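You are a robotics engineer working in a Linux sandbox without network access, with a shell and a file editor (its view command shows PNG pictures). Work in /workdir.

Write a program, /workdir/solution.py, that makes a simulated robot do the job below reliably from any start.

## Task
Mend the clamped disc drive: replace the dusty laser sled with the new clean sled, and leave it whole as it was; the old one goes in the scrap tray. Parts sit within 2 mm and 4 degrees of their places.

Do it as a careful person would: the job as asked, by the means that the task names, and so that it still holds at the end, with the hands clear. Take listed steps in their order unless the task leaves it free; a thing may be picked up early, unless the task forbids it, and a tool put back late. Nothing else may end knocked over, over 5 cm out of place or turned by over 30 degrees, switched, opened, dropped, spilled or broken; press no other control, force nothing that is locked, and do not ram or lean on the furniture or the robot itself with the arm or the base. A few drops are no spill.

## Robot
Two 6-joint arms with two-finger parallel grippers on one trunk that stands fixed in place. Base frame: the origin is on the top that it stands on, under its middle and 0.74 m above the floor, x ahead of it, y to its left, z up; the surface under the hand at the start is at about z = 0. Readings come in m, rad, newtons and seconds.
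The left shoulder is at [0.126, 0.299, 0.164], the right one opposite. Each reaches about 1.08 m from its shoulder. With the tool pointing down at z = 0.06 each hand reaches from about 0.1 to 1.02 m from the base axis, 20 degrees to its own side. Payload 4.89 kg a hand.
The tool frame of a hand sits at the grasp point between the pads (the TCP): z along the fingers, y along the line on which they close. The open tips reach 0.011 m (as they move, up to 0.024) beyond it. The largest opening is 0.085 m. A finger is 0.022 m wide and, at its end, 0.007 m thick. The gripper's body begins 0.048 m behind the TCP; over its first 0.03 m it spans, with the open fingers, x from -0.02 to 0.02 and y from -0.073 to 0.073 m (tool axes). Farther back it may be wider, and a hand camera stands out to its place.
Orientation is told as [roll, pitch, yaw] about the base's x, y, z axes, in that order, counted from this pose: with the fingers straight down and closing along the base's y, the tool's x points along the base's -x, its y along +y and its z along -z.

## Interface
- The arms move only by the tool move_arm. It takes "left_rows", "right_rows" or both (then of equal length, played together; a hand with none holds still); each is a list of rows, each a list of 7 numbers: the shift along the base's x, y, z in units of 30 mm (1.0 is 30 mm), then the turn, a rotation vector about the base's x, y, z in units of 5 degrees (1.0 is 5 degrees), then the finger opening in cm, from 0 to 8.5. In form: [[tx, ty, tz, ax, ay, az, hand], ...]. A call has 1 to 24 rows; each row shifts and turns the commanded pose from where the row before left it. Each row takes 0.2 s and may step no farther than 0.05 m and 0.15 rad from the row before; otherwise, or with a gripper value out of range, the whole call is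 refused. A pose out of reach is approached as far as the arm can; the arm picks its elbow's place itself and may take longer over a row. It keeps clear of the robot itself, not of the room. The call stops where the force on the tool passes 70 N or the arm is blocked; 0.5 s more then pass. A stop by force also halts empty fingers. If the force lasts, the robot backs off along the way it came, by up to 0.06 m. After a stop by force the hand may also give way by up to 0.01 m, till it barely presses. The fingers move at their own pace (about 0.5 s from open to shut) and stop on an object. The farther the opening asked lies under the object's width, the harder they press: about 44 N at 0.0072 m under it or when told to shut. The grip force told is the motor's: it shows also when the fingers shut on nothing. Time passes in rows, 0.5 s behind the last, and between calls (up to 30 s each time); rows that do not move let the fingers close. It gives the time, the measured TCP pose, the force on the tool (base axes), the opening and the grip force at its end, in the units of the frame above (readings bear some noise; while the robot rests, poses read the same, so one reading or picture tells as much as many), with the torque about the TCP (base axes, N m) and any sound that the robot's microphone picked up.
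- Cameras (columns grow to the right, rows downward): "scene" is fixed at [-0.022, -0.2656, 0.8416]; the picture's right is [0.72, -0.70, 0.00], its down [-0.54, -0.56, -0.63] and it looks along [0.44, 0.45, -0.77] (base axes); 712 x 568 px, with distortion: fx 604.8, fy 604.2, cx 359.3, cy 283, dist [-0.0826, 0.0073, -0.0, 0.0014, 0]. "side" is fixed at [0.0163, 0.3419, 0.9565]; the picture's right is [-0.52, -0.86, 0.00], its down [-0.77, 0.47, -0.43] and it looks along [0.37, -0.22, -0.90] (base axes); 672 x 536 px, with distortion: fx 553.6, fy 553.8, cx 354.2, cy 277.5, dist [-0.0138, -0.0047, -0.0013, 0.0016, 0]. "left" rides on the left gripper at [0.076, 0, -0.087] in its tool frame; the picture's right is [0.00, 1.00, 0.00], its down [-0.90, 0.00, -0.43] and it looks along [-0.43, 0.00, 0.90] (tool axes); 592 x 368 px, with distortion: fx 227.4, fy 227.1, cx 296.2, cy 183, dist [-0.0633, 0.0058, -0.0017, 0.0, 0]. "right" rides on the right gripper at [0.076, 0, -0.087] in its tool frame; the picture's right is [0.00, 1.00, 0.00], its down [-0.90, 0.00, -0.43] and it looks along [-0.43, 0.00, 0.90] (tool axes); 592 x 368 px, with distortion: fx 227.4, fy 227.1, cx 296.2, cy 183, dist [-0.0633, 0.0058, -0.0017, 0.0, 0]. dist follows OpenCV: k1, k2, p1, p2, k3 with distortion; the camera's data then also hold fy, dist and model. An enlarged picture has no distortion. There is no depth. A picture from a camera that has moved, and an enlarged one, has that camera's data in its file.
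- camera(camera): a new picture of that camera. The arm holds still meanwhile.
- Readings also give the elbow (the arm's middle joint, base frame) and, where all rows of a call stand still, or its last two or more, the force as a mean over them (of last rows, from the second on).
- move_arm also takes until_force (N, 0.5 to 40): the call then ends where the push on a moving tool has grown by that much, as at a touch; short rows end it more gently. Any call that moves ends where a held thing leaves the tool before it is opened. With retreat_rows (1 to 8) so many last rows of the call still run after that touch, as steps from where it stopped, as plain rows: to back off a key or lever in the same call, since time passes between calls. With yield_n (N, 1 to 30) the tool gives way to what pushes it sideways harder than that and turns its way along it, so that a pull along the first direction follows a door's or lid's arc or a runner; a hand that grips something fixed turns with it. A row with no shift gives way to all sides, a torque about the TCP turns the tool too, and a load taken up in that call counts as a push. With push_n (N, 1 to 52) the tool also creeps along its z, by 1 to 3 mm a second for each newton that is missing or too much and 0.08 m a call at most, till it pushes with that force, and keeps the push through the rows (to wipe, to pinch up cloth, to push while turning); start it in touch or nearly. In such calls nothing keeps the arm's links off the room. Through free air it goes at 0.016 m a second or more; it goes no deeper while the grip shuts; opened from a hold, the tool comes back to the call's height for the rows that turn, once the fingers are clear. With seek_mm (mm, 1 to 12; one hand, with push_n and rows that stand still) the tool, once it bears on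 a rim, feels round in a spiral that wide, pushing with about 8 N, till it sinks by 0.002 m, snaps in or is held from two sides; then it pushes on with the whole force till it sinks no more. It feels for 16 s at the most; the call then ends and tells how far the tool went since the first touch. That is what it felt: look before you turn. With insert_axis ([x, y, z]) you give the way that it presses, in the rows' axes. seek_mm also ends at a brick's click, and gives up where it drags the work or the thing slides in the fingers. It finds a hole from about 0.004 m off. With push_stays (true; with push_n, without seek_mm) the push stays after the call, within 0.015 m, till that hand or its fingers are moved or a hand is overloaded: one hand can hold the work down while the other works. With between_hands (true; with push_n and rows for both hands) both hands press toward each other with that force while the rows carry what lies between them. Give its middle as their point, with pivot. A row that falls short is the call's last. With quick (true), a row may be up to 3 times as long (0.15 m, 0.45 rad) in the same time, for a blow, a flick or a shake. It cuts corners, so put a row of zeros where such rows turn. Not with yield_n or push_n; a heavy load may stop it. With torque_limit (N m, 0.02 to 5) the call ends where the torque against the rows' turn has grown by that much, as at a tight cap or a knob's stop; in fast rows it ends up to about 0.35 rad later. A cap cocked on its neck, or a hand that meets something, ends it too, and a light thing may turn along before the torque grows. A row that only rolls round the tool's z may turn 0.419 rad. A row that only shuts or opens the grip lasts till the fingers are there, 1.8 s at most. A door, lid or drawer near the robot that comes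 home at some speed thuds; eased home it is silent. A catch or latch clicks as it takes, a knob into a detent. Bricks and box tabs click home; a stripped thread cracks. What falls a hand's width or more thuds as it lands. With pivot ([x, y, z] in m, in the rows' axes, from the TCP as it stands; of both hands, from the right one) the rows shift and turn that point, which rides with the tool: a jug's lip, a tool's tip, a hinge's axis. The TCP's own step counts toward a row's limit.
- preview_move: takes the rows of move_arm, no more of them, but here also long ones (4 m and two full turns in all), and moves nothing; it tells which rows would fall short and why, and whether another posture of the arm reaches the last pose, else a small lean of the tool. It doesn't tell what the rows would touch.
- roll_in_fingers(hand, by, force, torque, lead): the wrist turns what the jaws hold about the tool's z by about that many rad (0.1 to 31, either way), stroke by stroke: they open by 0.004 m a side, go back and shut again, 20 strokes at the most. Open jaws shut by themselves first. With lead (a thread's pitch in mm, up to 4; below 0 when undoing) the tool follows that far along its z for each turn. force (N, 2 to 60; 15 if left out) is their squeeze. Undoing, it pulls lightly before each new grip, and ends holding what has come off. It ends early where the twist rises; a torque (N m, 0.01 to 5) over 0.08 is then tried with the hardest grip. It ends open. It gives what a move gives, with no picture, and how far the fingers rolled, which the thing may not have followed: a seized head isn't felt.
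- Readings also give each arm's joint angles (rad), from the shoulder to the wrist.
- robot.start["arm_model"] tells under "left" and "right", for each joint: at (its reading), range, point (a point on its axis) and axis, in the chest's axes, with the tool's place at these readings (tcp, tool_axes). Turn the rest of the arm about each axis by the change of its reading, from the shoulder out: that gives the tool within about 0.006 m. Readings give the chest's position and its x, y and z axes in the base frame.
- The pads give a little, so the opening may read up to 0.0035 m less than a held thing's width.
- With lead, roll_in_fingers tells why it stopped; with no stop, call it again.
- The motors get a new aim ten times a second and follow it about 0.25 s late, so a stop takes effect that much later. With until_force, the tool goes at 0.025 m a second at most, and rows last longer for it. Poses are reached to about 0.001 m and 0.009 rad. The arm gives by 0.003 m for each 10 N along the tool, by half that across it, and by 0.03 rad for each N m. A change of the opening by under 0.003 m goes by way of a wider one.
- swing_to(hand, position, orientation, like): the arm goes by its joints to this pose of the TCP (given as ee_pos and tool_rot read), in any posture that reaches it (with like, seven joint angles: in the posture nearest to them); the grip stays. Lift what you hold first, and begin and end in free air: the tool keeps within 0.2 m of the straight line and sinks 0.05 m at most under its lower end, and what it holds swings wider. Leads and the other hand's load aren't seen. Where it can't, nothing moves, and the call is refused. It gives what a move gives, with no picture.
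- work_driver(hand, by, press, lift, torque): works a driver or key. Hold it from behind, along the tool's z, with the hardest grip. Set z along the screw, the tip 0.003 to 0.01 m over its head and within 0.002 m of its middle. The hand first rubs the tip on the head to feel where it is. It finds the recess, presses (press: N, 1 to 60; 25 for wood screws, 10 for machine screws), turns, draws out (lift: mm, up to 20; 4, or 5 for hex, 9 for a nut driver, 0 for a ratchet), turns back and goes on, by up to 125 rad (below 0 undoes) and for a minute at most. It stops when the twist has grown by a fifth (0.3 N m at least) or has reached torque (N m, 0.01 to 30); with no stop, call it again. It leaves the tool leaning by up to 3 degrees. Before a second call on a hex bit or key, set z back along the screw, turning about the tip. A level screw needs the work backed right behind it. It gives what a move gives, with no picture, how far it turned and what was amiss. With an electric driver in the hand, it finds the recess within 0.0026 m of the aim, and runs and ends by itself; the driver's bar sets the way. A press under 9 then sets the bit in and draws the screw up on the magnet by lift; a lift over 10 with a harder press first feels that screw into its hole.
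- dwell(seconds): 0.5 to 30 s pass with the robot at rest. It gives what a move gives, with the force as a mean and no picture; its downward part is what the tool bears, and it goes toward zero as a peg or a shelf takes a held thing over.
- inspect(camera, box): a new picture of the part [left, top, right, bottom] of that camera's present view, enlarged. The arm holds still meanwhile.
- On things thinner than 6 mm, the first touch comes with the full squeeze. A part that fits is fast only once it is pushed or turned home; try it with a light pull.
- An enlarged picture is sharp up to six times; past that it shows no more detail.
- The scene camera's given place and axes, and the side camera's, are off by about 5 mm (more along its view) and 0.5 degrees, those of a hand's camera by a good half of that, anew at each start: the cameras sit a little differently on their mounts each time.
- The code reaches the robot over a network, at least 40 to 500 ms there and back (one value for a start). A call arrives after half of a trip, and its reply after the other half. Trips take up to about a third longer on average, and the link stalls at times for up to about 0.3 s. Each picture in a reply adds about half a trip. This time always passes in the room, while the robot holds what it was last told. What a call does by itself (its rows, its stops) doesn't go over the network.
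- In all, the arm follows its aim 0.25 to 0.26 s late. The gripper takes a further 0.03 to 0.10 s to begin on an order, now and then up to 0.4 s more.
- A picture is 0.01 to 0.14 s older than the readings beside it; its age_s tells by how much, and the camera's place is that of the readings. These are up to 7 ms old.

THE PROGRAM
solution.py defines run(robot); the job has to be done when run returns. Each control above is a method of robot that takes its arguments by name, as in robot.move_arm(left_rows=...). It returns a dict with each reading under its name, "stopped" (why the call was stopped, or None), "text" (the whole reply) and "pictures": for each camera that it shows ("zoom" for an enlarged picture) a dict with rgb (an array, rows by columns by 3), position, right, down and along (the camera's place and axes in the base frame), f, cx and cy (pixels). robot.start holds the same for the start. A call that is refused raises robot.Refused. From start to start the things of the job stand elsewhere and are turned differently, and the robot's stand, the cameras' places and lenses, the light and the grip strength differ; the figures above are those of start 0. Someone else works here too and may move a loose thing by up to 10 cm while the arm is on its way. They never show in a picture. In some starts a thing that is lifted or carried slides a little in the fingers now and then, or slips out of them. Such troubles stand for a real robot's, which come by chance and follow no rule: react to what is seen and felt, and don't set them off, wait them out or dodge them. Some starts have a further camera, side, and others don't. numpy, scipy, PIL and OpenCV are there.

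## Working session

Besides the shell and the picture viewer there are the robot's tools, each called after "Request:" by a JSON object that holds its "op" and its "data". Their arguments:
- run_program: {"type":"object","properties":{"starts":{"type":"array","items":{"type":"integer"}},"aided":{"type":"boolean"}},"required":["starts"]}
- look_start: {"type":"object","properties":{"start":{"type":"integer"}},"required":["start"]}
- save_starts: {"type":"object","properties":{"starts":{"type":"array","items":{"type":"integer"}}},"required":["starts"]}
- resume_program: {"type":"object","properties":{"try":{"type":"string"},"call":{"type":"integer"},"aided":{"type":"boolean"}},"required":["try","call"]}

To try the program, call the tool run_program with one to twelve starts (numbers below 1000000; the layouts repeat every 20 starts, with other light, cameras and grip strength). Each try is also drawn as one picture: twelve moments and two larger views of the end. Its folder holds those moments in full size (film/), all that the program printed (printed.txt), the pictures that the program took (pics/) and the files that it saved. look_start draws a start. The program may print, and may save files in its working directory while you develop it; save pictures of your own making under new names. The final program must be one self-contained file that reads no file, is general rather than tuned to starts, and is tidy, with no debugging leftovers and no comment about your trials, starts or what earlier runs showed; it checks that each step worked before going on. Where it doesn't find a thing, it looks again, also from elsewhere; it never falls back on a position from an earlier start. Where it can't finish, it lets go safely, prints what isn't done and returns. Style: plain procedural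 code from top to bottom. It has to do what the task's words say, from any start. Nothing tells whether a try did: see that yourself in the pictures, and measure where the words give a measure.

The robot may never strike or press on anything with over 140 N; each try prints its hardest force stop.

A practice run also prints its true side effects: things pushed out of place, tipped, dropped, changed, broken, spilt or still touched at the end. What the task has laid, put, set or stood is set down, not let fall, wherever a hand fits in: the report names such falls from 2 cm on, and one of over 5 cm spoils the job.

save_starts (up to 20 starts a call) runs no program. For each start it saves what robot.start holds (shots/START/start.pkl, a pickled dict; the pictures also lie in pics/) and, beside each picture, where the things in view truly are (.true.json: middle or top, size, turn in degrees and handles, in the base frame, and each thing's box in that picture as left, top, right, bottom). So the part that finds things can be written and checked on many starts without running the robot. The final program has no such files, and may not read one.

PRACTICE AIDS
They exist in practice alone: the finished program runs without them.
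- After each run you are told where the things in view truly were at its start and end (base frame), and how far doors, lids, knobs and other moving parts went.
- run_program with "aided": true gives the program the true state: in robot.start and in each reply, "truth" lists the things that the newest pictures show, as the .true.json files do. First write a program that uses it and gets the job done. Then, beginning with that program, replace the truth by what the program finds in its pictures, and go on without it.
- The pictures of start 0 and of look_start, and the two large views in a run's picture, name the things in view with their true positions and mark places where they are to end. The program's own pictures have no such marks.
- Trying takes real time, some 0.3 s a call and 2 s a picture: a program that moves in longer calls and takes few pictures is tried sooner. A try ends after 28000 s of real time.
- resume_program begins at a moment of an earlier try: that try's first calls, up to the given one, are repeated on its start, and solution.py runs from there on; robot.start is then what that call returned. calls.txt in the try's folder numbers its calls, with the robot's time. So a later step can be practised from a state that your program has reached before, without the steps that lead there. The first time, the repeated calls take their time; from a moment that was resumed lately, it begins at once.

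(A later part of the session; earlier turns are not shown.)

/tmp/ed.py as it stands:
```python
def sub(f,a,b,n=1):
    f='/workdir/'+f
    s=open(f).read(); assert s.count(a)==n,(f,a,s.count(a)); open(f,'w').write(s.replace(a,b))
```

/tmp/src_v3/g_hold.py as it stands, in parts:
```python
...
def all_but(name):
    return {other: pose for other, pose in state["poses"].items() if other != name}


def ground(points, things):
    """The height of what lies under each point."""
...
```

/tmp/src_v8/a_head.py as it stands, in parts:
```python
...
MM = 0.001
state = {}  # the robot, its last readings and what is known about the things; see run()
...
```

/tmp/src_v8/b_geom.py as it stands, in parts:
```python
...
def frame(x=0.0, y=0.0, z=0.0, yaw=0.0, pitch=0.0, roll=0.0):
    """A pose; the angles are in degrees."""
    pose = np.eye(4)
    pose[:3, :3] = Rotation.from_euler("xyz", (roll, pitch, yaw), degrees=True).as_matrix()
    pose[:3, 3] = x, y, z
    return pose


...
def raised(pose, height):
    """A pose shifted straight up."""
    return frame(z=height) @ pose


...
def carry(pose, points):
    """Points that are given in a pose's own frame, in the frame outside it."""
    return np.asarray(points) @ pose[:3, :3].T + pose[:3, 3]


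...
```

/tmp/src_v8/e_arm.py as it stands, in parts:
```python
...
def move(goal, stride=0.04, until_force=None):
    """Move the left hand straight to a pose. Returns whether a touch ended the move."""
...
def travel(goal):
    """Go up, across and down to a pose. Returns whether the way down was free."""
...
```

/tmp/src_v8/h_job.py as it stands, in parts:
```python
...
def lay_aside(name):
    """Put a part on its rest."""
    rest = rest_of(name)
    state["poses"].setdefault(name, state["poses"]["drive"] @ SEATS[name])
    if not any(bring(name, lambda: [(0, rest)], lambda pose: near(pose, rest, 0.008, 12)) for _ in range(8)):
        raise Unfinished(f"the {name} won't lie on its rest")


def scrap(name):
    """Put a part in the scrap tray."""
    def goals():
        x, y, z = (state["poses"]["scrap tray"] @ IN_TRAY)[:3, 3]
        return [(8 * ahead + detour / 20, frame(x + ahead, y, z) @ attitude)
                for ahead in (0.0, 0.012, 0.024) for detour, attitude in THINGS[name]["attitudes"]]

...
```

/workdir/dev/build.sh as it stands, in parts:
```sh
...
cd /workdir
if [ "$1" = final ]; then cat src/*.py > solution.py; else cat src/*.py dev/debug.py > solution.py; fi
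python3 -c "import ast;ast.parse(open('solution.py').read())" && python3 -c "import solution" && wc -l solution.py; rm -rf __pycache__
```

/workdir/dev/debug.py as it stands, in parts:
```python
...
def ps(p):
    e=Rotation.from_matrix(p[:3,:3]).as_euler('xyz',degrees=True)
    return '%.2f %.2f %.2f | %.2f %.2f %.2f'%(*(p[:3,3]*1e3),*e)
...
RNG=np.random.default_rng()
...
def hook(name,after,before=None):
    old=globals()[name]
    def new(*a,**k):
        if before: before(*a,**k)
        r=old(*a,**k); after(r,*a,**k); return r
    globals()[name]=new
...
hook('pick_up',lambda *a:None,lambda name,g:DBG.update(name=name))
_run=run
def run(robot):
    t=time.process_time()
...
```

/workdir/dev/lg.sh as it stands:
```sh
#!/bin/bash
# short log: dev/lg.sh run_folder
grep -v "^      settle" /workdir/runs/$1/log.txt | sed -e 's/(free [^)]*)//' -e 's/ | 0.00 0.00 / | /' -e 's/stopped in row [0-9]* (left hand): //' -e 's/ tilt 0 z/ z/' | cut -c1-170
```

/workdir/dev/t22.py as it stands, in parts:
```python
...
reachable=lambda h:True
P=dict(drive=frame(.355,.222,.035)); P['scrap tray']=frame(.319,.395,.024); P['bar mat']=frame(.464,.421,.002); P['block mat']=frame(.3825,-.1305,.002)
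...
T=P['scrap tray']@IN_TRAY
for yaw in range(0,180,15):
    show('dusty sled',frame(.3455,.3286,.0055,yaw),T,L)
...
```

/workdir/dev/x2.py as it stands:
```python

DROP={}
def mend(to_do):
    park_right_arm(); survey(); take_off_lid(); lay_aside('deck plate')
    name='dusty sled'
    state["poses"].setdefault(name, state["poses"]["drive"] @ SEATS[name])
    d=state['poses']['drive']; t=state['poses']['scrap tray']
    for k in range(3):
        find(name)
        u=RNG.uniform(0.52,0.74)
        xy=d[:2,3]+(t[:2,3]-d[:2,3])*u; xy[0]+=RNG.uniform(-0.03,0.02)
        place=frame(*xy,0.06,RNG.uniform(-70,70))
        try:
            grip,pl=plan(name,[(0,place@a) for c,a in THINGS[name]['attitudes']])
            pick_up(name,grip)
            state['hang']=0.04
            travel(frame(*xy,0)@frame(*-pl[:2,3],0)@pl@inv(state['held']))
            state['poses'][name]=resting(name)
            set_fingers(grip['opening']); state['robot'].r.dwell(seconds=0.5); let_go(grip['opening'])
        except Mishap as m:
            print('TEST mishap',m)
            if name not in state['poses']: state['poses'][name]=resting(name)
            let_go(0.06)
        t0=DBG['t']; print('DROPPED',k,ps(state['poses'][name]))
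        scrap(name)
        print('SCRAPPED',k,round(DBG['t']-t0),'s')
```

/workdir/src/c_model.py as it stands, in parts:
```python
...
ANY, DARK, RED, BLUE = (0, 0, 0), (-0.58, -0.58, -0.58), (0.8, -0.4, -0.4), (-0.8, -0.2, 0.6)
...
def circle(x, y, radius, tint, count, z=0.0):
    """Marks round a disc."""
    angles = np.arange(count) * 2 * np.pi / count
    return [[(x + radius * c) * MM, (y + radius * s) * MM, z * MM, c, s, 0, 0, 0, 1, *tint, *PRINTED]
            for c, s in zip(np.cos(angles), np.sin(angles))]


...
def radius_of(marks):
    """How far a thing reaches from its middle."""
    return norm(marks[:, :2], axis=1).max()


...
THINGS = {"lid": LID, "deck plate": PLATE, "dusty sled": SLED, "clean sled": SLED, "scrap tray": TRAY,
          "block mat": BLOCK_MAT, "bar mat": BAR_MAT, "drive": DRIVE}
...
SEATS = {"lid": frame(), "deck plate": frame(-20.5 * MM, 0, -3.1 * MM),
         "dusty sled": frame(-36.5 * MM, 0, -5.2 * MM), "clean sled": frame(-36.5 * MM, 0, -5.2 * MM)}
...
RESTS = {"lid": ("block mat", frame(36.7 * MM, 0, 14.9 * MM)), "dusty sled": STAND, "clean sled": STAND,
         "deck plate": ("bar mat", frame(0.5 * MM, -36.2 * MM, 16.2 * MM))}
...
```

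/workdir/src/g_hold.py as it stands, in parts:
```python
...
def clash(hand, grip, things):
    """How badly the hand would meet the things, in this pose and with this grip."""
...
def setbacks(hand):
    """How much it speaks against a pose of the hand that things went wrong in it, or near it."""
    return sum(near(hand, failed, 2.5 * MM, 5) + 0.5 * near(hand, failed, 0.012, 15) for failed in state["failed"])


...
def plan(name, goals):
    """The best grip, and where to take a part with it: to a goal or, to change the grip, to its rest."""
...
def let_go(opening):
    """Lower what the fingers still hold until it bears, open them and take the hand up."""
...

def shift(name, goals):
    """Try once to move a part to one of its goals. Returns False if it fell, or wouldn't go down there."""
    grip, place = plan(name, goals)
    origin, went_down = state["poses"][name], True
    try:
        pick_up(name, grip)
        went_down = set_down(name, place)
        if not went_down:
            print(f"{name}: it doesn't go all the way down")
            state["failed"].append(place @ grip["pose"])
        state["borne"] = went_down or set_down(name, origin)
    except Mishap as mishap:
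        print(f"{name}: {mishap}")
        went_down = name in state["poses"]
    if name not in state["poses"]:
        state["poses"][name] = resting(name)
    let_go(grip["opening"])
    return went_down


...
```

```bash
cd /workdir && cp -r src /tmp/src_v9 && python3 - <<'E'
exec(open('/tmp/ed.py').read())
sub('src/g_hold.py','''def shift(name, goals):
    """Try once to move a part to one of its goals. Returns False if it fell, or wouldn't go down there."""
    grip, place = plan(name, goals)
    origin, went_down = state["poses"][name], True
''','''def way_out(name):
    """Where to set the closed fingertips on a hemmed-in part and how to draw it into the open, or None."""
    def blocked(points):
        return np.mean(ground(points, others) > points[:, 2] + 2 * MM)

    pose, marks, others, ways = state["poses"][name], THINGS[name]["edges"], all_but(name), []
    edges = carry(pose, marks[:, :3])
    middle = carry(pose, (0, 0, -THINGS[name]["thickness"] / 2 * MM))
    around = middle + np.array(circle(0, 0, radius_of(marks) / MM + 14, ANY, 48))[:, :3]
    for heading, length in product(range(0, 360, 15), (0.02, 0.035, 0.05, 0.07, 0.09, 0.11)):
        path = np.linspace(0, carry(frame(yaw=heading), (length, 0, 0)), 8)
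        if max(blocked(edges + step) for step in path) <= blocked(edges) + 0.04:
            for hand in (frame(*middle + (0, 0, 0.027), yaw) for yaw in (-45, 0, 45, 90)):
                cost = max(clash(frame(*step) @ hand, dict(width=0.0, opening=0.0), others) for step in path)
                gain = 30 * (blocked(around) - blocked(around + path[-1])) - 30 * length
                ways.append((gain - cost - 2 * setbacks(hand), hand, frame(*path[-1])))
    for gain, hand, step in sorted(ways, key=lambda way: -way[0])[:30]:
        if gain > 0 and reachable(hand) and reachable(step @ hand):
            return hand, step
    return None


def drag(name, hand, step):
    """Press the closed fingertips lightly on a part, and draw it along."""
    state["failed"].append(hand)
    state["opening"] = 0.0
    if travel(raised(hand, 0.025)) and move(raised(hand, -0.012), MM, until_force=3):
        start = state["hand"]
        move(step @ raised(start, -MM), 4 * MM, until_force=8)
        state["poses"][name] = frame(*(state["hand"] - start)[:2, 3]) @ state["poses"][name]
    let_go(0.0)


def shift(name, goals):
    """Try once to move a part to one of its goals. Returns False if it fell, or wouldn't go down there."""
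    grip, place = plan(name, goals)
    origin, went_down = state["poses"][name], True
    hand = origin @ grip["start"]
    way = "sled" in name and clash(hand, grip, all_but(name)) + 2 * setbacks(hand) > 3 and way_out(name)
    if way:
        drag(name, *way)
        return True
''')
E
cat >> dev/t22.py <<'E'
print('WAYS')
def way(pose,extra=L):
    state['poses']=dict(P,**extra); state['poses']['dusty sled']=pose; t=time.time(); w=way_out('dusty sled')
    print(ps(pose),'->',None if w is None else (ps(w[0]),ps(w[1]).split('|')[0]),'%.1fs'%(time.time()-t))
for x in (.29,.31,.33,.35,.37):
    for yaw in (45,60,120): way(frame(x,.3286,.0055,yaw))
way(frame(.311,.310,.0075,129,0,180)); way(frame(.312,.3236,.0048,-129,-11.7,-169.6)); way(frame(.3183,.3256,.0143,90.7,-68.7,105.6))
way(P['scrap tray']@frame(-.0433,.0231,-.0152)); way(P['scrap tray']@frame(.035,-.02,-.0152,50)); way(P['scrap tray']@frame(0,-.024,-.0152,40))
way(P['drive']@SEATS['dusty sled']); way(P['drive']@frame(-.03,.03,-.004,40))
E
sed -i 's/^for n in (.lid.,.deck plate.):/for n in ():/; s/^for yaw in range(0,180,15):/for yaw in ():/' dev/t22.py; dev/build.sh; python3 dev/t22.py | sed -n '/WAYS/,$p'
```

```text
1259 solution.py
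WAYS
290.00 328.60 5.50 | 0.00 0.00 45.00 -> ('290.00 328.60 30.00 | 0.00 0.00 0.00', '-43.30 -25.00 0.00 ') 3.7s
290.00 328.60 5.50 | 0.00 0.00 60.00 -> ('290.00 328.60 30.00 | 0.00 0.00 0.00', '-43.30 -25.00 0.00 ') 3.5s
290.00 328.60 5.50 | 0.00 0.00 120.00 -> ('290.00 328.60 30.00 | 0.00 0.00 0.00', '-43.30 -25.00 0.00 ') 2.4s
310.00 328.60 5.50 | 0.00 0.00 45.00 -> ('310.00 328.60 30.00 | 0.00 0.00 0.00', '-67.61 -18.12 0.00 ') 2.5s
310.00 328.60 5.50 | 0.00 0.00 60.00 -> ('310.00 328.60 30.00 | 0.00 0.00 0.00', '-67.61 -18.12 0.00 ') 2.5s
310.00 328.60 5.50 | 0.00 0.00 120.00 -> ('310.00 328.60 30.00 | 0.00 0.00 0.00', '-67.61 -18.12 0.00 ') 3.4s
330.00 328.60 5.50 | 0.00 0.00 45.00 -> ('330.00 328.60 30.00 | 0.00 0.00 0.00', '-86.93 -23.29 0.00 ') 2.3s
330.00 328.60 5.50 | 0.00 0.00 60.00 -> ('330.00 328.60 30.00 | 0.00 0.00 0.00', '-86.93 -23.29 0.00 ') 1.5s
330.00 328.60 5.50 | 0.00 0.00 120.00 -> ('330.00 328.60 30.00 | 0.00 0.00 0.00', '-86.93 -23.29 0.00 ') 1.4s
350.00 328.60 5.50 | 0.00 0.00 45.00 -> ('350.00 328.60 30.00 | 0.00 0.00 90.00', '-106.25 -28.47 0.00 ') 1.9s
350.00 328.60 5.50 | 0.00 0.00 60.00 -> ('350.00 328.60 30.00 | 0.00 0.00 0.00', '-90.00 0.00 0.00 ') 1.3s
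350.00 328.60 5.50 | 0.00 0.00 120.00 -> ('350.00 328.60 30.00 | 0.00 0.00 0.00', '-90.00 0.00 0.00 ') 1.4s
370.00 328.60 5.50 | 0.00 0.00 45.00 -> ('370.00 328.60 30.00 | 0.00 0.00 90.00', '86.93 -23.29 0.00 ') 2.9s
370.00 328.60 5.50 | 0.00 0.00 60.00 -> ('370.00 328.60 30.00 | 0.00 0.00 90.00', '86.93 -23.29 0.00 ') 2.8s
370.00 328.60 5.50 | 0.00 0.00 120.00 -> ('370.00 328.60 30.00 | 0.00 0.00 0.00', '90.00 0.00 0.00 ') 1.4s
311.00 310.00 7.50 | 180.00 0.00 129.00 -> ('311.00 310.00 37.00 | 0.00 0.00 -45.00', '-70.00 0.00 0.00 ') 2.2s
312.00 323.60 4.80 | -169.60 -11.70 -129.00 -> ('311.96 324.27 34.21 | 0.00 0.00 -45.00', '-67.61 -18.12 0.00 ') 2.1s
318.30 325.60 14.30 | 105.60 -68.70 90.70 -> ('315.90 324.94 41.54 | 0.00 0.00 -45.00', '-67.61 -18.12 0.00 ') 2.1s
275.70 418.10 8.80 | 0.00 0.00 0.00 -> ('275.70 418.10 33.30 | 0.00 0.00 0.00', '24.75 -24.75 0.00 ') 2.6s
354.00 375.00 8.80 | 0.00 0.00 50.00 -> ('354.00 375.00 33.30 | 0.00 0.00 -45.00', '-14.14 14.14 0.00 ') 2.5s
319.00 371.00 8.80 | 0.00 0.00 40.00 -> ('319.00 371.00 33.30 | 0.00 0.00 -45.00', '10.00 17.32 0.00 ') 3.1s
318.50 222.00 29.80 | 0.00 0.00 0.00 -> ('318.50 222.00 54.30 | 0.00 0.00 -45.00', '20.00 0.00 0.00 ') 4.4s
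325.00 252.00 31.00 | 0.00 0.00 40.00 -> ('325.00 252.00 55.50 | 0.00 0.00 0.00', '9.06 -33.81 0.00 ') 2.3s
```

```bash
cd /workdir && python3 - <<'E'
exec(open('/tmp/ed.py').read())
sub('src/g_hold.py','''    for heading, length in product(range(0, 360, 15), (0.02, 0.035, 0.05, 0.07, 0.09, 0.11)):
        path = np.linspace(0, carry(frame(yaw=heading), (length, 0, 0)), 8)
        if max(blocked(edges + step) for step in path) <= blocked(edges) + 0.04:
''','''    for heading, length in product(range(0, 360, 15), (0.02, 0.035, 0.05, 0.075, 0.1, 0.13)):
        path = np.linspace(0, carry(frame(yaw=heading), (length, 0, 0)), 8)
        if (norm((middle + path[-1] - state["shoulder"])[:2]) > 0.16 and middle[2] < state["table"] + 0.018
                and max(blocked(edges + step) for step in path) < blocked(edges) + 0.04):
''')
sub('src/g_hold.py','- 30 * length','- 20 * length')
sub('dev/x2.py','u=RNG.uniform(0.52,0.74)','u=RNG.uniform(0.59,0.64)')
sub('dev/x2.py','place=frame(*xy,0.06,RNG.uniform(-70,70))','place=frame(*xy,0.042,RNG.choice([-1,1])*RNG.uniform(40,65))\n        if k==2: xy=(t@frame(RNG.choice([-1,1])*0.038,RNG.choice([-1,1])*0.022))[:2,3]; place=frame(*xy,0.035,RNG.uniform(-20,20))')
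sub('dev/x2.py',"        scrap(name)\n","        if k==2: RESTS[name]=('bar mat',frame(0,-0.13,0.0035)); lay_aside(name)\n        else: scrap(name)\n")
sub('dev/debug.py',"_run=run\n","hook('way_out',lambda r,name:print('  WAY',r and (ps(r[0]),ps(r[1]))))\nhook('drag',lambda r,name,*a:print('  dragged',ps(state['poses'][name])))\n_run=run\n")
E
dev/build.sh; python3 dev/t22.py | sed -n '/WAYS/,$p'; dev/buildx.sh dev/x2.py
```

```text
1262 solution.py
WAYS
290.00 328.60 5.50 | 0.00 0.00 45.00 -> None 1.0s
290.00 328.60 5.50 | 0.00 0.00 60.00 -> None 0.9s
290.00 328.60 5.50 | 0.00 0.00 120.00 -> None 0.5s
310.00 328.60 5.50 | 0.00 0.00 45.00 -> ('310.00 328.60 30.00 | 0.00 0.00 0.00', '130.00 0.00 0.00 ') 1.6s
310.00 328.60 5.50 | 0.00 0.00 60.00 -> ('310.00 328.60 30.00 | 0.00 0.00 0.00', '130.00 0.00 0.00 ') 1.3s
310.00 328.60 5.50 | 0.00 0.00 120.00 -> ('310.00 328.60 30.00 | 0.00 0.00 0.00', '130.00 0.00 0.00 ') 1.7s
330.00 328.60 5.50 | 0.00 0.00 45.00 -> ('330.00 328.60 30.00 | 0.00 0.00 0.00', '130.00 0.00 0.00 ') 2.4s
330.00 328.60 5.50 | 0.00 0.00 60.00 -> ('330.00 328.60 30.00 | 0.00 0.00 0.00', '130.00 0.00 0.00 ') 1.9s
330.00 328.60 5.50 | 0.00 0.00 120.00 -> ('330.00 328.60 30.00 | 0.00 0.00 0.00', '130.00 0.00 0.00 ') 1.8s
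350.00 328.60 5.50 | 0.00 0.00 45.00 -> ('350.00 328.60 30.00 | 0.00 0.00 0.00', '100.00 0.00 0.00 ') 1.9s
350.00 328.60 5.50 | 0.00 0.00 60.00 -> ('350.00 328.60 30.00 | 0.00 0.00 0.00', '100.00 0.00 0.00 ') 1.2s
350.00 328.60 5.50 | 0.00 0.00 120.00 -> ('350.00 328.60 30.00 | 0.00 0.00 0.00', '100.00 0.00 0.00 ') 1.7s
370.00 328.60 5.50 | 0.00 0.00 45.00 -> ('370.00 328.60 30.00 | 0.00 0.00 90.00', '96.59 -25.88 0.00 ') 2.8s
370.00 328.60 5.50 | 0.00 0.00 60.00 -> ('370.00 328.60 30.00 | 0.00 0.00 90.00', '96.59 -25.88 0.00 ') 2.0s
370.00 328.60 5.50 | 0.00 0.00 120.00 -> ('370.00 328.60 30.00 | 0.00 0.00 0.00', '75.00 0.00 0.00 ') 1.1s
311.00 310.00 7.50 | 180.00 0.00 129.00 -> ('311.00 310.00 37.00 | 0.00 0.00 -45.00', '-14.14 14.14 0.00 ') 0.7s
312.00 323.60 4.80 | -169.60 -11.70 -129.00 -> ('311.96 324.27 34.21 | 0.00 0.00 -45.00', '-20.00 0.00 0.00 ') 0.6s
318.30 325.60 14.30 | 105.60 -68.70 90.70 -> ('315.90 324.94 41.54 | 0.00 0.00 -45.00', '-20.00 0.00 0.00 ') 0.6s
275.70 418.10 8.80 | 0.00 0.00 0.00 -> ('275.70 418.10 33.30 | 0.00 0.00 0.00', '24.75 -24.75 0.00 ') 1.4s
354.00 375.00 8.80 | 0.00 0.00 50.00 -> ('354.00 375.00 33.30 | 0.00 0.00 -45.00', '-14.14 14.14 0.00 ') 1.4s
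319.00 371.00 8.80 | 0.00 0.00 40.00 -> ('319.00 371.00 33.30 | 0.00 0.00 -45.00', '10.00 17.32 0.00 ') 1.8s
318.50 222.00 29.80 | 0.00 0.00 0.00 -> None 0.0s
325.00 252.00 31.00 | 0.00 0.00 40.00 -> None 0.0s
1291 solution.py
```

Request:
{"op": "run_program", "data": {"starts": [1,8,16,3,5,12], "aided": true}}

```text
start 1: the program ran to its end; ended at 536 s after 430 calls; force stops 0; side effects: none; picture: runs/032_start1/film.png
truly, at the start (base frame, m): clean sled middle [0.301, -0.122, 0.006], turned -91.0 degrees; taped drive lid middle [0.356, 0.222, 0.043], turned -90.0 degrees; drv scrap top [0.32, 0.395, 0.004], turned -90.0 degrees; leaflet middle [0.616, 0.116, 0.133], turned -87.0 degrees; scrap tray middle [0.32, 0.395, 0.013], turned -90.0 degrees
truly, at the end (base frame, m): clean sled middle [0.301, -0.122, 0.006], turned -91.0 degrees; deck plate middle [0.465, 0.385, 0.015], turned -90.0 degrees; taped drive lid middle [0.42, -0.129, 0.025], turned -90.0 degrees; dusty laser sled middle [0.464, 0.291, 0.003], turned -90.0 degrees; drv scrap top [0.32, 0.395, 0.004], turned -90.0 degrees; leaflet middle [0.616, 0.116, 0.133], turned -87.0 degrees; fan motor middle [0.44, -0.494, 0.041], turned -90.0 degrees; scrap tray middle [0.32, 0.395, 0.013], turned -90.0 degrees; heater coil middle [0.43, -0.595, 0.031], turned -90.0 degrees; lint filter middle [0.325, -0.56, 0.041], turned -90.0 degrees; intake grille middle [0.325, -0.51, 0.041], turned -90.0 degrees; nozzle grille middle [0.315, -0.61, 0.03], turned -90.0 degrees; leaflet middle [0.623, -0.83, 0.133], turned -90.0 degrees
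DROPPED 0 329.75 325.92 5.42 | 0.00 0.00 -64.80
SCRAPPED 0 73 s
DROPPED 1 353.14 324.80 5.42 | 0.00 0.00 -48.80
SCRAPPED 1 69 s
DROPPED 2 357.87 373.80 8.56 | 0.00 0.00 -3.27
SCRAPPED 2 90 s
 MENDED
END t 536.0 calls 427 pics 84 cpu 33

start 8: the program ran to its end; ended at 1546 s after 1131 calls; force stops 0; side effects: none; picture: runs/032_start8/film.png
truly, at the start (base frame, m): clean sled middle [0.25, 0.06, 0.016], turned -90.0 degrees; taped drive lid middle [0.306, 0.372, 0.043], turned -90.0 degrees; drv scrap top [0.303, 0.198, 0.004], turned 67.0 degrees; leaflet middle [0.558, 0.246, 0.133], turned -84.0 degrees; scrap tray middle [0.303, 0.198, 0.013], turned 67.0 degrees
truly, at the end (base frame, m): clean sled middle [0.25, 0.06, 0.016], turned -90.0 degrees; deck plate middle [0.416, 0.534, 0.015], turned -90.0 degrees; taped drive lid middle [0.37, 0.021, 0.025], turned -90.0 degrees; dusty laser sled middle [0.302, 0.269, 0.019], turned -141.0 degrees; drv scrap top [0.303, 0.198, 0.004], turned 67.0 degrees; scrap tray middle [0.303, 0.198, 0.013], turned 67.0 degrees; leaflet middle [0.558, 0.246, 0.133], turned -84.0 degrees; leaflet middle [0.573, -0.68, 0.133], turned -90.0 degrees; heater coil middle [0.38, -0.445, 0.031], turned -90.0 degrees; fan motor middle [0.39, -0.344, 0.041], turned -90.0 degrees; nozzle grille middle [0.265, -0.46, 0.03], turned -90.0 degrees; lint filter middle [0.275, -0.41, 0.041], turned -90.0 degrees; intake grille middle [0.275, -0.36, 0.041], turned -90.0 degrees
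DROPPED 0 299.80 263.68 5.46 | 0.00 0.00 -44.78
dusty sled: the fingers met something on the way down
dusty sled: the fingers met something on the way down
dusty sled: the fingers met something on the way down
dusty sled: the fingers met something on the way down
dusty sled: the fingers met something on the way down
dusty sled: the fingers met something on the way down
dusty sled: the fingers met something on the way down
dusty sled: the fingers met something on the way down
dusty sled: the fingers met something on the way down
dusty sled: the fingers met something on the way down
dusty sled: the fingers met something on the way down
dusty sled: the fingers met something on the way down
dusty sled: the fingers met something on the way down
dusty sled: the fingers met something on the way down
dusty sled: the fingers met something on the way down
dusty sled: the fingers met something on the way down
dusty sled: the fingers met something on the way down
dusty sled: the fingers met something on the way down
dusty sled: the fingers met something on the way down
dusty sled: the fingers met something on the way down
Stopped: the dusty sled doesn't get to its place. Not done: take off the lid; take out the deck plate; scrap the dusty sled; fit the clean sled; put back the deck plate; shut the lid.
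 FAILED
END t 1545.9 calls 1130 pics 186 cpu 699

start 16: the program ran to its end; ended at 673 s after 401 calls; force stops 0; side effects: none; picture: runs/032_start16/film.png
truly, at the start (base frame, m): clean sled middle [0.335, -0.031, 0.006], turned -72.0 degrees; taped drive lid middle [0.356, 0.322, 0.043], turned -90.0 degrees; drv scrap top [0.32, 0.495, 0.004], turned -90.0 degrees; leaflet middle [0.614, 0.22, 0.133], turned -90.0 degrees; scrap tray middle [0.32, 0.495, 0.013], turned -90.0 degrees
truly, at the end (base frame, m): clean sled middle [0.335, -0.031, 0.006], turned -72.0 degrees; deck plate middle [0.465, 0.484, 0.015], turned -90.0 degrees; taped drive lid middle [0.42, -0.03, 0.025], turned -90.0 degrees; dusty laser sled middle [0.465, 0.39, 0.003], turned -90.0 degrees; drv scrap top [0.32, 0.495, 0.004], turned -90.0 degrees; leaflet middle [0.614, 0.22, 0.133], turned -90.0 degrees; scrap tray middle [0.32, 0.495, 0.013], turned -90.0 degrees; heater coil middle [0.43, -0.495, 0.031], turned -90.0 degrees; lint filter middle [0.325, -0.46, 0.041], turned -90.0 degrees; fan motor middle [0.44, -0.394, 0.041], turned -90.0 degrees; nozzle grille middle [0.315, -0.51, 0.03], turned -90.0 degrees; leaflet middle [0.623, -0.73, 0.133], turned -90.0 degrees; intake grille middle [0.325, -0.41, 0.041], turned -90.0 degrees
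DROPPED 0 335.20 430.40 5.45 | 0.00 0.00 48.36
SCRAPPED 0 173 s
TEST mishap the fingers met something on the way down
DROPPED 1 321.07 495.53 3.55 | 179.46 0.05 90.33
SCRAPPED 1 51 s
TEST mishap it slipped out of the fingers
DROPPED 2 344.86 518.18 8.57 | 0.00 0.00 41.20
SCRAPPED 2 72 s
 MENDED
END t 673.3 calls 400 pics 90 cpu 230

start 3: the program ran to its end; ended at 3236 s after 1584 calls; force stops 0; side effects: none; picture: runs/032_start3/film.png
truly, at the start (base frame, m): clean sled middle [0.337, -0.107, 0.006], turned -107.0 degrees; taped drive lid middle [0.356, 0.222, 0.043], turned -90.0 degrees; drv scrap top [0.32, 0.395, 0.004], turned -90.0 degrees; leaflet middle [0.622, 0.128, 0.133], turned -92.0 degrees; scrap tray middle [0.32, 0.395, 0.013], turned -90.0 degrees
truly, at the end (base frame, m): 
DROPPED 0 310.35 323.68 4.89 | 0.00 0.00 64.80
SCRAPPED 0 82 s
DROPPED 1 352.12 331.27 4.89 | 0.00 0.00 64.29
SCRAPPED 1 212 s
TEST mishap it slipped out of the fingers
DROPPED 2 319.73 393.29 7.75 | 0.00 0.00 -90.48
dusty sled: the fingers didn't close on it, or not on it alone
dusty sled: the fingers didn't close on it, or not on it alone
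dusty sled: the fingers didn't close on it, or not on it alone
dusty sled: the fingers didn't close on it, or not on it alone
Stopped: the dusty sled doesn't get to its place. Not done: take off the lid; take out the deck plate; scrap the dusty sled; fit the clean sled; put back the deck plate; shut the lid.
 FAILED
END t 3235.9 calls 1582 pics 195 cpu 853

start 5: the program ran to its end; ended at 5222 s after 11467 calls; force stops 0; side effects: none; picture: runs/032_start5/film.png
truly, at the start (base frame, m): clean sled middle [0.316, -0.042, 0.006], turned -71.0 degrees; taped drive lid middle [0.356, 0.322, 0.043], turned -90.0 degrees; drv scrap top [0.32, 0.495, 0.004], turned -90.0 degrees; leaflet middle [0.625, 0.215, 0.133], turned -90.0 degrees; scrap tray middle [0.32, 0.495, 0.013], turned -90.0 degrees
truly, at the end (base frame, m): clean sled middle [0.316, -0.042, 0.006], turned -71.0 degrees; deck plate middle [0.465, 0.483, 0.015], turned -90.0 degrees; taped drive lid middle [0.421, -0.03, 0.025], turned -90.0 degrees; dusty laser sled middle [0.268, 0.471, 0.007], turned 77.0 degrees; drv scrap top [0.306, 0.491, 0.004], turned -92.0 degrees; scrap tray middle [0.306, 0.491, 0.013], turned -92.0 degrees; heater coil middle [0.43, -0.495, 0.031], turned -90.0 degrees; lint filter middle [0.325, -0.46, 0.041], turned -90.0 degrees; fan motor middle [0.44, -0.394, 0.041], turned -90.0 degrees; nozzle grille middle [0.315, -0.51, 0.03], turned -90.0 degrees; leaflet middle [0.623, -0.73, 0.133], turned -90.0 degrees; intake grille middle [0.325, -0.41, 0.041], turned -90.0 degrees
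DROPPED 0 347.67 422.82 5.18 | 0.00 0.00 -39.99
SCRAPPED 0 76 s
DROPPED 1 329.50 428.80 5.18 | 0.00 0.00 -62.28
SCRAPPED 1 87 s
DROPPED 2 281.97 473.67 8.29 | 0.00 0.00 168.21
dusty sled: the fingers met something on the way down
dusty sled: the fingers met something on the way down
dusty sled: the fingers met something on the way down
dusty sled: the fingers met something on the way down
dusty sled: the fingers met something on the way down
dusty sled: the fingers met something on the way down
dusty sled: the fingers met something on the way down
dusty sled: the fingers met something on the way down
dusty sled: the fingers met something on the way down
dusty sled: the fingers met something on the way down
dusty sled: the fingers met something on the way down
dusty sled: the fingers met something on the way down
dusty sled: the fingers met something on the way down
dusty sled: the fingers met something on the way down
dusty sled: the fingers met something on the way down
dusty sled: the fingers met something on the way down
dusty sled: the fingers met something on the way down
dusty sled: the fingers met something on the way down
dusty sled: the fingers met something on the way down
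dusty sled: the fingers met something on the way down
Stopped: the dusty sled doesn't get to its place. Not done: take off the lid; take out the deck plate; scrap the dusty sled; fit the clean sled; put back the deck plate; shut the lid.
 FAILED
END t 5221.6 calls 11464 pics 133 cpu 278

start 12: the program ran to its end; ended at 2161 s after 1089 calls; force stops 0; side effects: none; picture: runs/032_start12/film.png
truly, at the start (base frame, m): clean sled middle [0.355, -0.096, 0.006], turned -86.0 degrees; taped drive lid middle [0.356, 0.222, 0.043], turned -90.0 degrees; drv scrap top [0.32, 0.395, 0.004], turned -90.0 degrees; leaflet middle [0.606, 0.103, 0.133], turned -85.0 degrees; scrap tray middle [0.32, 0.395, 0.013], turned -90.0 degrees
truly, at the end (base frame, m): clean sled middle [0.299, -0.09, 0.016], turned -90.0 degrees; deck plate middle [0.465, 0.385, 0.015], turned -90.0 degrees; taped drive lid middle [0.419, -0.13, 0.025], turned -90.0 degrees; dusty laser sled middle [0.465, 0.291, 0.003], turned -177.0 degrees; drv scrap top [0.32, 0.395, 0.004], turned -90.0 degrees; leaflet middle [0.609, 0.103, 0.133], turned -86.0 degrees; scrap tray middle [0.32, 0.395, 0.013], turned -90.0 degrees; fan motor middle [0.44, -0.494, 0.041], turned -90.0 degrees; heater coil middle [0.43, -0.595, 0.031], turned -90.0 degrees; lint filter middle [0.325, -0.56, 0.041], turned -90.0 degrees; intake grille middle [0.325, -0.51, 0.041], turned -90.0 degrees; nozzle grille middle [0.315, -0.61, 0.03], turned -90.0 degrees; leaflet middle [0.624, -0.83, 0.133], turned -90.0 degrees
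DROPPED 0 333.28 325.30 5.16 | 0.00 0.00 62.22
dusty sled: the fingers met something on the way down
dusty sled: the fingers met something on the way down
dusty sled: the fingers met something on the way down
SCRAPPED 0 147 s
DROPPED 1 314.34 330.51 5.16 | 0.00 0.00 -56.48
dusty sled: the fingers didn't close on it, or not on it alone
SCRAPPED 1 255 s
DROPPED 2 357.03 372.02 8.25 | 0.00 0.00 95.79
dusty sled: the fingers met something on the way down
dusty sled: the fingers met something on the way down
dusty sled: the fingers met something on the way down
dusty sled: the fingers met something on the way down
dusty sled: the fingers met something on the way down
dusty sled: the fingers met something on the way down
dusty sled: the fingers met something on the way down
dusty sled: the fingers met something on the way down
dusty sled: the fingers met something on the way down
dusty sled: the fingers met something on the way down
dusty sled: the fingers met something on the way down
dusty sled: the fingers didn't close on it, or not on it alone
dusty sled: the fingers didn't close on it, or not on it alone
dusty sled: the fingers didn't close on it, or not on it alone
dusty sled: the fingers met something on the way down
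dusty sled: the fingers met something on the way down
dusty sled: the fingers didn't close on it, or not on it alone
dusty sled: the fingers met something on the way down
Stopped: the dusty sled doesn't get to its place. Not done: take off the lid; take out the deck plate; scrap the dusty sled; fit the clean sled; put back the deck plate; shut the lid.
 FAILED
END t 2161.2 calls 1086 pics 217 cpu 944
```

```bash
cd /workdir; for s in 1 16 3; do echo == $s; dev/lg.sh 032_start$s | sed -n '/DROPPED 0/,$p' | grep -v -E "^      q|sight|measure scrap|in hand|FAILED" | cut -c1-175 | head -48; done
```

```text
== 1
DROPPED 0 329.75 325.92 5.42 | -64.80
  measure dusty sled p49 329.07 327.05 4.80 | -89.40  q 1.00 0.99 J1.00 J1.00   TRUE [0.329, 0.327] yaw -90.0 z [0.0, 0.006]
PLAN dusty sled t 233.1 #191 pv 4 hand 329.04 330.05 22.90 | -89.40 ->  0.00 0.00 -90.00 42/54 to 319.67 394.84 8.95 | 0.00 0.00 -90.00
    #204 [0.3292, 0.3306, 0.0203] F [0.1, 0.0, 1.3] gap 0.054 [] TOUCH
  picked p52 gap 0.042 lacking -0.1 q 0.79
    #227 [0.3199, 0.3969, 0.0271] F [0.3, 1.0, 1.4] gap 0.042 [] TOUCH
  set down True miss 0.16 0.31 0.62 | 0.10 0.32 -0.34
  measure dusty sled p56 320.43 394.28 8.79 | -90.29  q 1.00 1.00 J1.00 J1.00   TRUE [0.32, 0.394] yaw 269.0 z [0.004, 0.01]
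SCRAPPED 0 73 s
  measure dusty sled p60 320.45 394.31 8.94 | -90.38  q 1.00 1.00 J0.89 J0.89   TRUE [0.32, 0.394] yaw 269.0 z [0.004, 0.01]
PLAN dusty sled t 301.1 #247 pv 2 hand 320.45 394.31 29.00 | -0.38 ->  0.00 0.00 40.92 24/35 to 353.23 324.13 42.00 | 0.00 0.00 -49.08
    #257 [0.3201, 0.3942, 0.027] F [0.9, 0.0, -0.2] gap 0.0353 [] TOUCH
  picked p61 gap 0.0242 lacking 0.0 q 1.00
DROPPED 1 353.14 324.80 5.42 | -48.80
  measure dusty sled p63 355.00 330.61 5.23 | -91.73  q 1.00 0.86 J0.93 J0.93   TRUE [0.355, 0.331] yaw 268.0 z [0.0, 0.006]
PLAN dusty sled t 343.0 #281 pv 2 hand 355.00 330.61 23.33 | -91.73 ->  0.00 0.00 0.00 42/54 to 319.86 394.93 9.26 | 0.00 0.00 0.00
    #293 [0.3557, 0.3302, 0.0202] F [-0.5, 0.2, 0.8] gap 0.0541 [] TOUCH
  picked p66 gap 0.0419 lacking 0.0 q 0.74
    #314 [0.322, 0.3957, 0.027] F [0.5, -0.4, 1.0] gap 0.0419 [] TOUCH
  set down True miss 0.01 0.34 0.12 | -0.06 -0.09 0.39
  measure dusty sled p70 319.80 395.40 9.26 | 0.48  q 1.00 1.00 J1.00 J1.00   TRUE [0.32, 0.396] yaw 0.0 z [0.004, 0.01]
SCRAPPED 1 69 s
  measure dusty sled p74 319.64 395.31 9.32 | 0.56  q 1.00 1.00 J0.90 J0.80   TRUE [0.32, 0.396] yaw 0.0 z [0.004, 0.01]
PLAN dusty sled t 408.5 #335 pv 2 hand 319.64 395.31 27.42 | 0.56 ->  0.00 0.00 -3.32 42/54 to 357.72 372.86 35.00 | 0.00 0.00 -3.32
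    #345 [0.3192, 0.395, 0.0241] F [-0.5, -0.2, 0.0] gap 0.0542 [] TOUCH
  picked p75 gap 0.0418 lacking 0.0 q 1.00
DROPPED 2 357.87 373.80 8.56 | -3.27
  measure dusty sled p77 357.16 374.21 9.09 | -2.93  q 1.00 1.00 J0.99 J0.92   TRUE [0.357, 0.375] yaw -3.0 z [0.004, 0.01]
PLAN dusty sled t 446.9 #365 pv 2 hand 357.16 374.21 27.19 | -2.93 ->  0.00 0.00 0.02 42/54 to 464.82 290.97 5.37 | 0.00 0.00 0.02
  WAY ('357.16 374.21 33.59 | -45.00', '-24.75 24.75 0.00 | 0.00 0.00 0.00')
    #371 [0.358, 0.3732, 0.0341] F [0.5, -0.2, 0.3] gap 0.0 [] TOUCH
  dragged 331.96 398.41 9.09 | -2.93
  measure dusty sled p79 346.35 384.17 9.20 | -2.89  q 1.00 1.00 J1.00 J1.00   TRUE [0.346, 0.384] yaw -3.0 z [0.004, 0.01]
PLAN dusty sled t 474.0 #382 pv 4 hand 346.48 386.66 30.28 | -0.00 6.00 87.11 ->  0.00 6.00 90.02 24/35 to 464.82 290.97 5.37 | 0.02
    #390 [0.3458, 0.3861, 0.028] F [0.4, 0.5, 0.8] gap 0.0354 [] TOUCH
  picked p80 gap 0.0241 lacking 0.0 q 1.00
    #417 [0.4646, 0.2934, 0.0262] F [-0.5, -1.2, 0.6] gap 0.0241 [] TOUCH
  set down True miss -0.12 0.22 -0.21 | -0.00 0.09 0.05
  measure dusty sled p84 463.88 290.80 5.74 | 0.13  q 1.00 1.00 J1.00 J1.00   TRUE [0.464, 0.291] yaw 0.0 z [0.0, 0.006]
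SCRAPPED 2 90 s
The drive is mended, and the dusty sled lies in the scrap tray.
== 16
DROPPED 0 335.20 430.40 5.45 | 48.36
  fallen dusty sled p54 343.21 424.89 4.47 | 177.13 -18.07 -79.08 T161   TRUE [0.343, 0.426] yaw 100.0 tilt 162 z [0.0, 0.015] 
PLAN dusty sled t 310.1 #217 pv 2 hand 344.07 426.54 28.26 | -2.87 -18.07 -79.08 ->  0.00 0.00 -90.00 42/54 to 320.41 494.81 4.47 | 180.00 0.00 -90.00
    #230 [0.3445, 0.4265, 0.0371] F [-1.4, 4.0, -0.9] gap 0.042 [] 
  picked p56 gap 0.042 lacking 0.0 q 
    #247 [0.3206, 0.4892, 0.0274] F [0.3, 0.0, 1.2] gap 0.042 [] TOUCH
  set down True miss -0.34 -0.22 0.18 | 0.11 0.11 -0.10
  fallen dusty sled p61 321.20 495.32 3.95 | 179.43 -0.01 90.54 T179   TRUE [0.321, 0.496] yaw 90.0 tilt 180 z [0.004, 0.01] 
SCRAPPED 0 173 s
  fallen dusty sled p68 321.07 495.53 3.55 | 179.46 0.05 90.33 T179   TRUE [0.321, 0.496] yaw 90.0 tilt 180 z [0.004, 0.01] 
PLAN dusty sled t 424.5 #278 pv 2 hand 320.84 495.55 28.61 | -0.05 -0.54 0.33 ->  0.00 0.00 -57.29 24/35 to 330.17 425.20 37.00 | 180.00 -0.00 32.71
    #289 [0.3208, 0.4956, 0.0327] F [0.2, -0.3, 0.1] gap 0.0357 [] TOUCH
TEST mishap the fingers met something on the way down
DROPPED 1 321.07 495.53 3.55 | 179.46 0.05 90.33
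  fallen dusty sled p73 342.72 517.56 3.58 | 179.43 -0.37 90.06 T179   TRUE [0.342, 0.518] yaw 90.0 tilt 180 z [0.004, 0.01] 
SCRAPPED 1 51 s
  fallen dusty sled p80 342.70 517.61 3.71 | -179.36 -0.90 89.97 T178   TRUE [0.342, 0.518] yaw 90.0 tilt 180 z [0.004, 0.01] 
PLAN dusty sled t 540.9 #319 pv 2 hand 342.95 517.25 26.81 | 0.64 -0.90 89.97 ->  0.00 0.00 -81.50 42/49 to 358.38 516.91 30.00 | 180.00 0.00 -81.50
    #326 [0.3425, 0.5172, 0.0253] F [-0.1, -0.5, 1.0] gap 0.0491 [] TOUCH
  picked p80 gap 0.0422 lacking -0.2 q 
    #335 [0.3472, 0.5178, 0.0867] F [0.4, -0.5, -0.7] gap 0.0315 [] the held thing left the tool; the commanded pose is now the measu
TEST mishap it slipped out of the fingers
DROPPED 2 344.86 518.18 8.57 | 41.20
  measure dusty sled p85 304.43 513.64 8.99 | -54.76  q 1.00 1.00 J1.00 J1.00   TRUE [0.304, 0.513] yaw -55.0 z [0.004, 0.01]
PLAN dusty sled t 609.6 #349 pv 2 hand 310.20 505.47 27.09 | -54.76 ->  0.00 0.00 0.10 42/49 to 465.81 390.61 5.57 | 0.00 0.00 0.10
    #362 [0.3108, 0.5054, 0.0251] F [0.0, 0.7, -0.9] gap 0.0491 [] TOUCH
  picked p86 gap 0.0419 lacking 0.0 q 1.00
    #390 [0.4773, 0.3906, 0.0232] F [-0.3, 0.5, 0.7] gap 0.0419 [] TOUCH
  set down True miss -0.51 -0.05 -0.05 | -0.03 0.16 0.38
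  measure dusty sled p90 465.14 390.48 5.07 | 0.52  q 1.00 1.00 J0.90 J0.89   TRUE [0.465, 0.39] yaw 0.0 z [0.0, 0.006]
SCRAPPED 2 72 s
The drive is mended, and the dusty sled lies in the scrap tray.
== 3
DROPPED 0 310.35 323.68 4.89 | 64.80
  measure dusty sled p56 312.53 326.48 4.18 | 89.00  q 1.00 1.00 J1.00 J1.00   TRUE [0.313, 0.327] yaw 89.0 z [0.0, 0.006]
PLAN dusty sled t 398.0 #264 pv 2 hand 312.58 329.48 22.28 | 89.00 ->  0.00 0.00 0.00 42/54 to 319.50 394.34 8.81 | 0.00 0.00 0.00
    #273 [0.312, 0.3304, 0.0203] F [0.0, 0.9, 0.3] gap 0.0543 [] TOUCH
  picked p59 gap 0.042 lacking -0.7 q 1.00
    #295 [0.3227, 0.3952, 0.0269] F [-0.5, -0.3, 0.4] gap 0.042 [] TOUCH
  set down True miss 0.35 -0.30 0.46 | 0.07 -0.09 -0.00
  measure dusty sled p63 319.93 394.11 8.23 | 0.05  q 1.00 1.00 J1.00 J1.00   TRUE [0.32, 0.395] yaw 0.0 z [0.004, 0.01]
SCRAPPED 0 82 s
  measure dusty sled p67 319.97 394.05 8.84 | -0.00  q 1.00 1.00 J0.90 J0.90   TRUE [0.32, 0.395] yaw 0.0 z [0.004, 0.01]
PLAN dusty sled t 474.4 #314 pv 2 hand 319.97 394.05 26.94 | -0.00 ->  0.00 0.00 64.09 42/54 to 351.56 330.79 42.00 | 0.00 0.00 64.09
    #325 [0.3204, 0.3945, 0.0242] F [-0.2, -0.3, 0.2] gap 0.0546 [] TOUCH
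  picked p68 gap 0.042 lacking 0.0 q 1.00
DROPPED 1 352.12 331.27 4.89 | 64.29
  fallen dusty sled p77 337.16 321.16 4.21 | 179.96 -23.77 -89.50 T156   TRUE [0.338, 0.323] yaw 90.0 tilt 157 z [0.0, 0.015] 
PLAN dusty sled t 610.3 #369 pv 2 hand 337.10 330.47 25.35 | -0.04 -23.77 -89.50 ->  0.00 0.00 -90.00 42/54 to 320.15 393.69 3.72 | 180.00 0.00 -90.00
    #376 [0.3378, 0.3289, 0.0234] F [-0.6, 0.4, 1.0] gap 0.0546 [] TOUCH
  picked p79 gap 0.0423 lacking -0.3 q 
    #404 [0.3202, 0.3943, 0.0265] F [-0.1, -0.5, 0.0] gap 0.0423 [] TOUCH
  set down True miss 0.01 0.07 0.80 | -0.06 0.29 0.13
  fallen dusty sled p84 319.54 392.96 3.44 | 179.88 -0.30 89.69 T179   TRUE [0.32, 0.394] yaw 90.0 tilt 180 z [0.004, 0.01] 
SCRAPPED 1 212 s
  fallen dusty sled p91 319.56 393.16 3.42 | -179.82 0.87 -90.37 T179   TRUE [0.32, 0.394] yaw 90.0 tilt 180 z [0.004, 0.01] 
PLAN dusty sled t 757.7 #535 pv 96 hand 333.97 392.67 29.54 | 0.87 5.82 -0.28 ->  0.00 6.00 19.35 24/35 to 281.51 372.22 30.00 | 180.00 0.00 -70.65
    #554 [0.3337, 0.3919, 0.0283] F [0.9, 0.1, 0.0] gap 0.0348 [] TOUCH
    #561 [0.3347, 0.3931, 0.037] F [-0.3, 0.3, -0.7] gap 0.0145 [] the held thing left the tool; the commanded pose is now the measu
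TEST mishap it slipped out of the fingers
DROPPED 2 319.73 393.29 7.75 | -90.48
  fallen dusty sled p100 319.38 398.26 3.43 | -179.80 0.14 -88.05 T179   TRUE [0.32, 0.399] yaw 92.0 tilt 180 z [0.004, 0.01] 
PLAN dusty sled t 919.6 #585 pv 2 hand 319.30 398.20 28.49 | 0.14 -0.20 1.94 ->  0.00 0.00 -0.06 24/35 to 464.21 290.36 0.33 | 180.00 0.00 -90.06
    #594 [0.3192, 0.3978, 0.027] F [0.2, 1.5, 0.9] gap 0.0352 [] TOUCH
  picked p100 gap 0.0238 lacking -0.1 q 
    #613 [0.4646, 0.2907, 0.0252] F [0.1, -0.8, 0.4] gap 0.0238 [] TOUCH
  set down True miss 0.41 0.03 0.32 | 0.40 0.11 -0.06
  fallen dusty sled p105 464.37 289.23 -1.11 | 179.74 0.99 -89.82 T178   TRUE [0.465, 0.29] yaw 90.0 tilt 180 z [0.0, 0.006] 
PLAN dusty sled t 1029.5 #634 pv 2 hand 464.44 298.83 22.16 | -0.26 0.99 -89.82 ->  0.00 0.00 89.94 42/54 to 464.21 290.36 0.33 | -180.00 0.00 89.94
  WAY None
    #646 [0.4651, 0.2992, 0.0205] F [-0.5, 0.2, 0.6] gap 0.054 [] TOUCH
dusty sled: the fingers didn't close on it, or not on it alone
  fallen dusty sled p110 484.94 234.70 -0.68 | 179.38 0.60 -89.04 T179   TRUE [0.485, 0.235] yaw 91.0 tilt 180 z [0.0, 0.006] 
PLAN dusty sled t 1118.9 #666 pv 2 hand 485.22 234.44 24.38 | 0.60 0.62 0.96 ->  0.00 0.00 -0.06 24/35 to 464.21 290.36 0.33 | 180.00 0.00 -90.06
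    #679 [0.4851, 0.2345, 0.0234] F [0.0, -0.5, 0.8] gap 0.0352 [] TOUCH
  picked p110 gap 0.0241 lacking -0.6 q 
    #698 [0.4641, 0.2909, 0.0254] F [-0.6, 0.1, -0.2] gap 0.0241 [] TOUCH
  set down True miss -0.19 -0.44 0.52 | 0.11 -0.11 -0.29
  fallen dusty sled p115 464.51 289.79 -0.62 | -179.34 -0.05 90.49 T179  
PLAN dusty sled t 1234.9 #720 pv 2 hand 464.80 286.77 22.47 | -0.66 0.05 -89.51 ->  0.00 0.00 89.94 42/54 to 464.21 290.36 0.33 | 180.00 0.00 -90.06
    #737 [0.4645, 0.2864, 0.0203] F [-0.4, -0.1, -0.4] gap 0.0544 [] TOUCH
```

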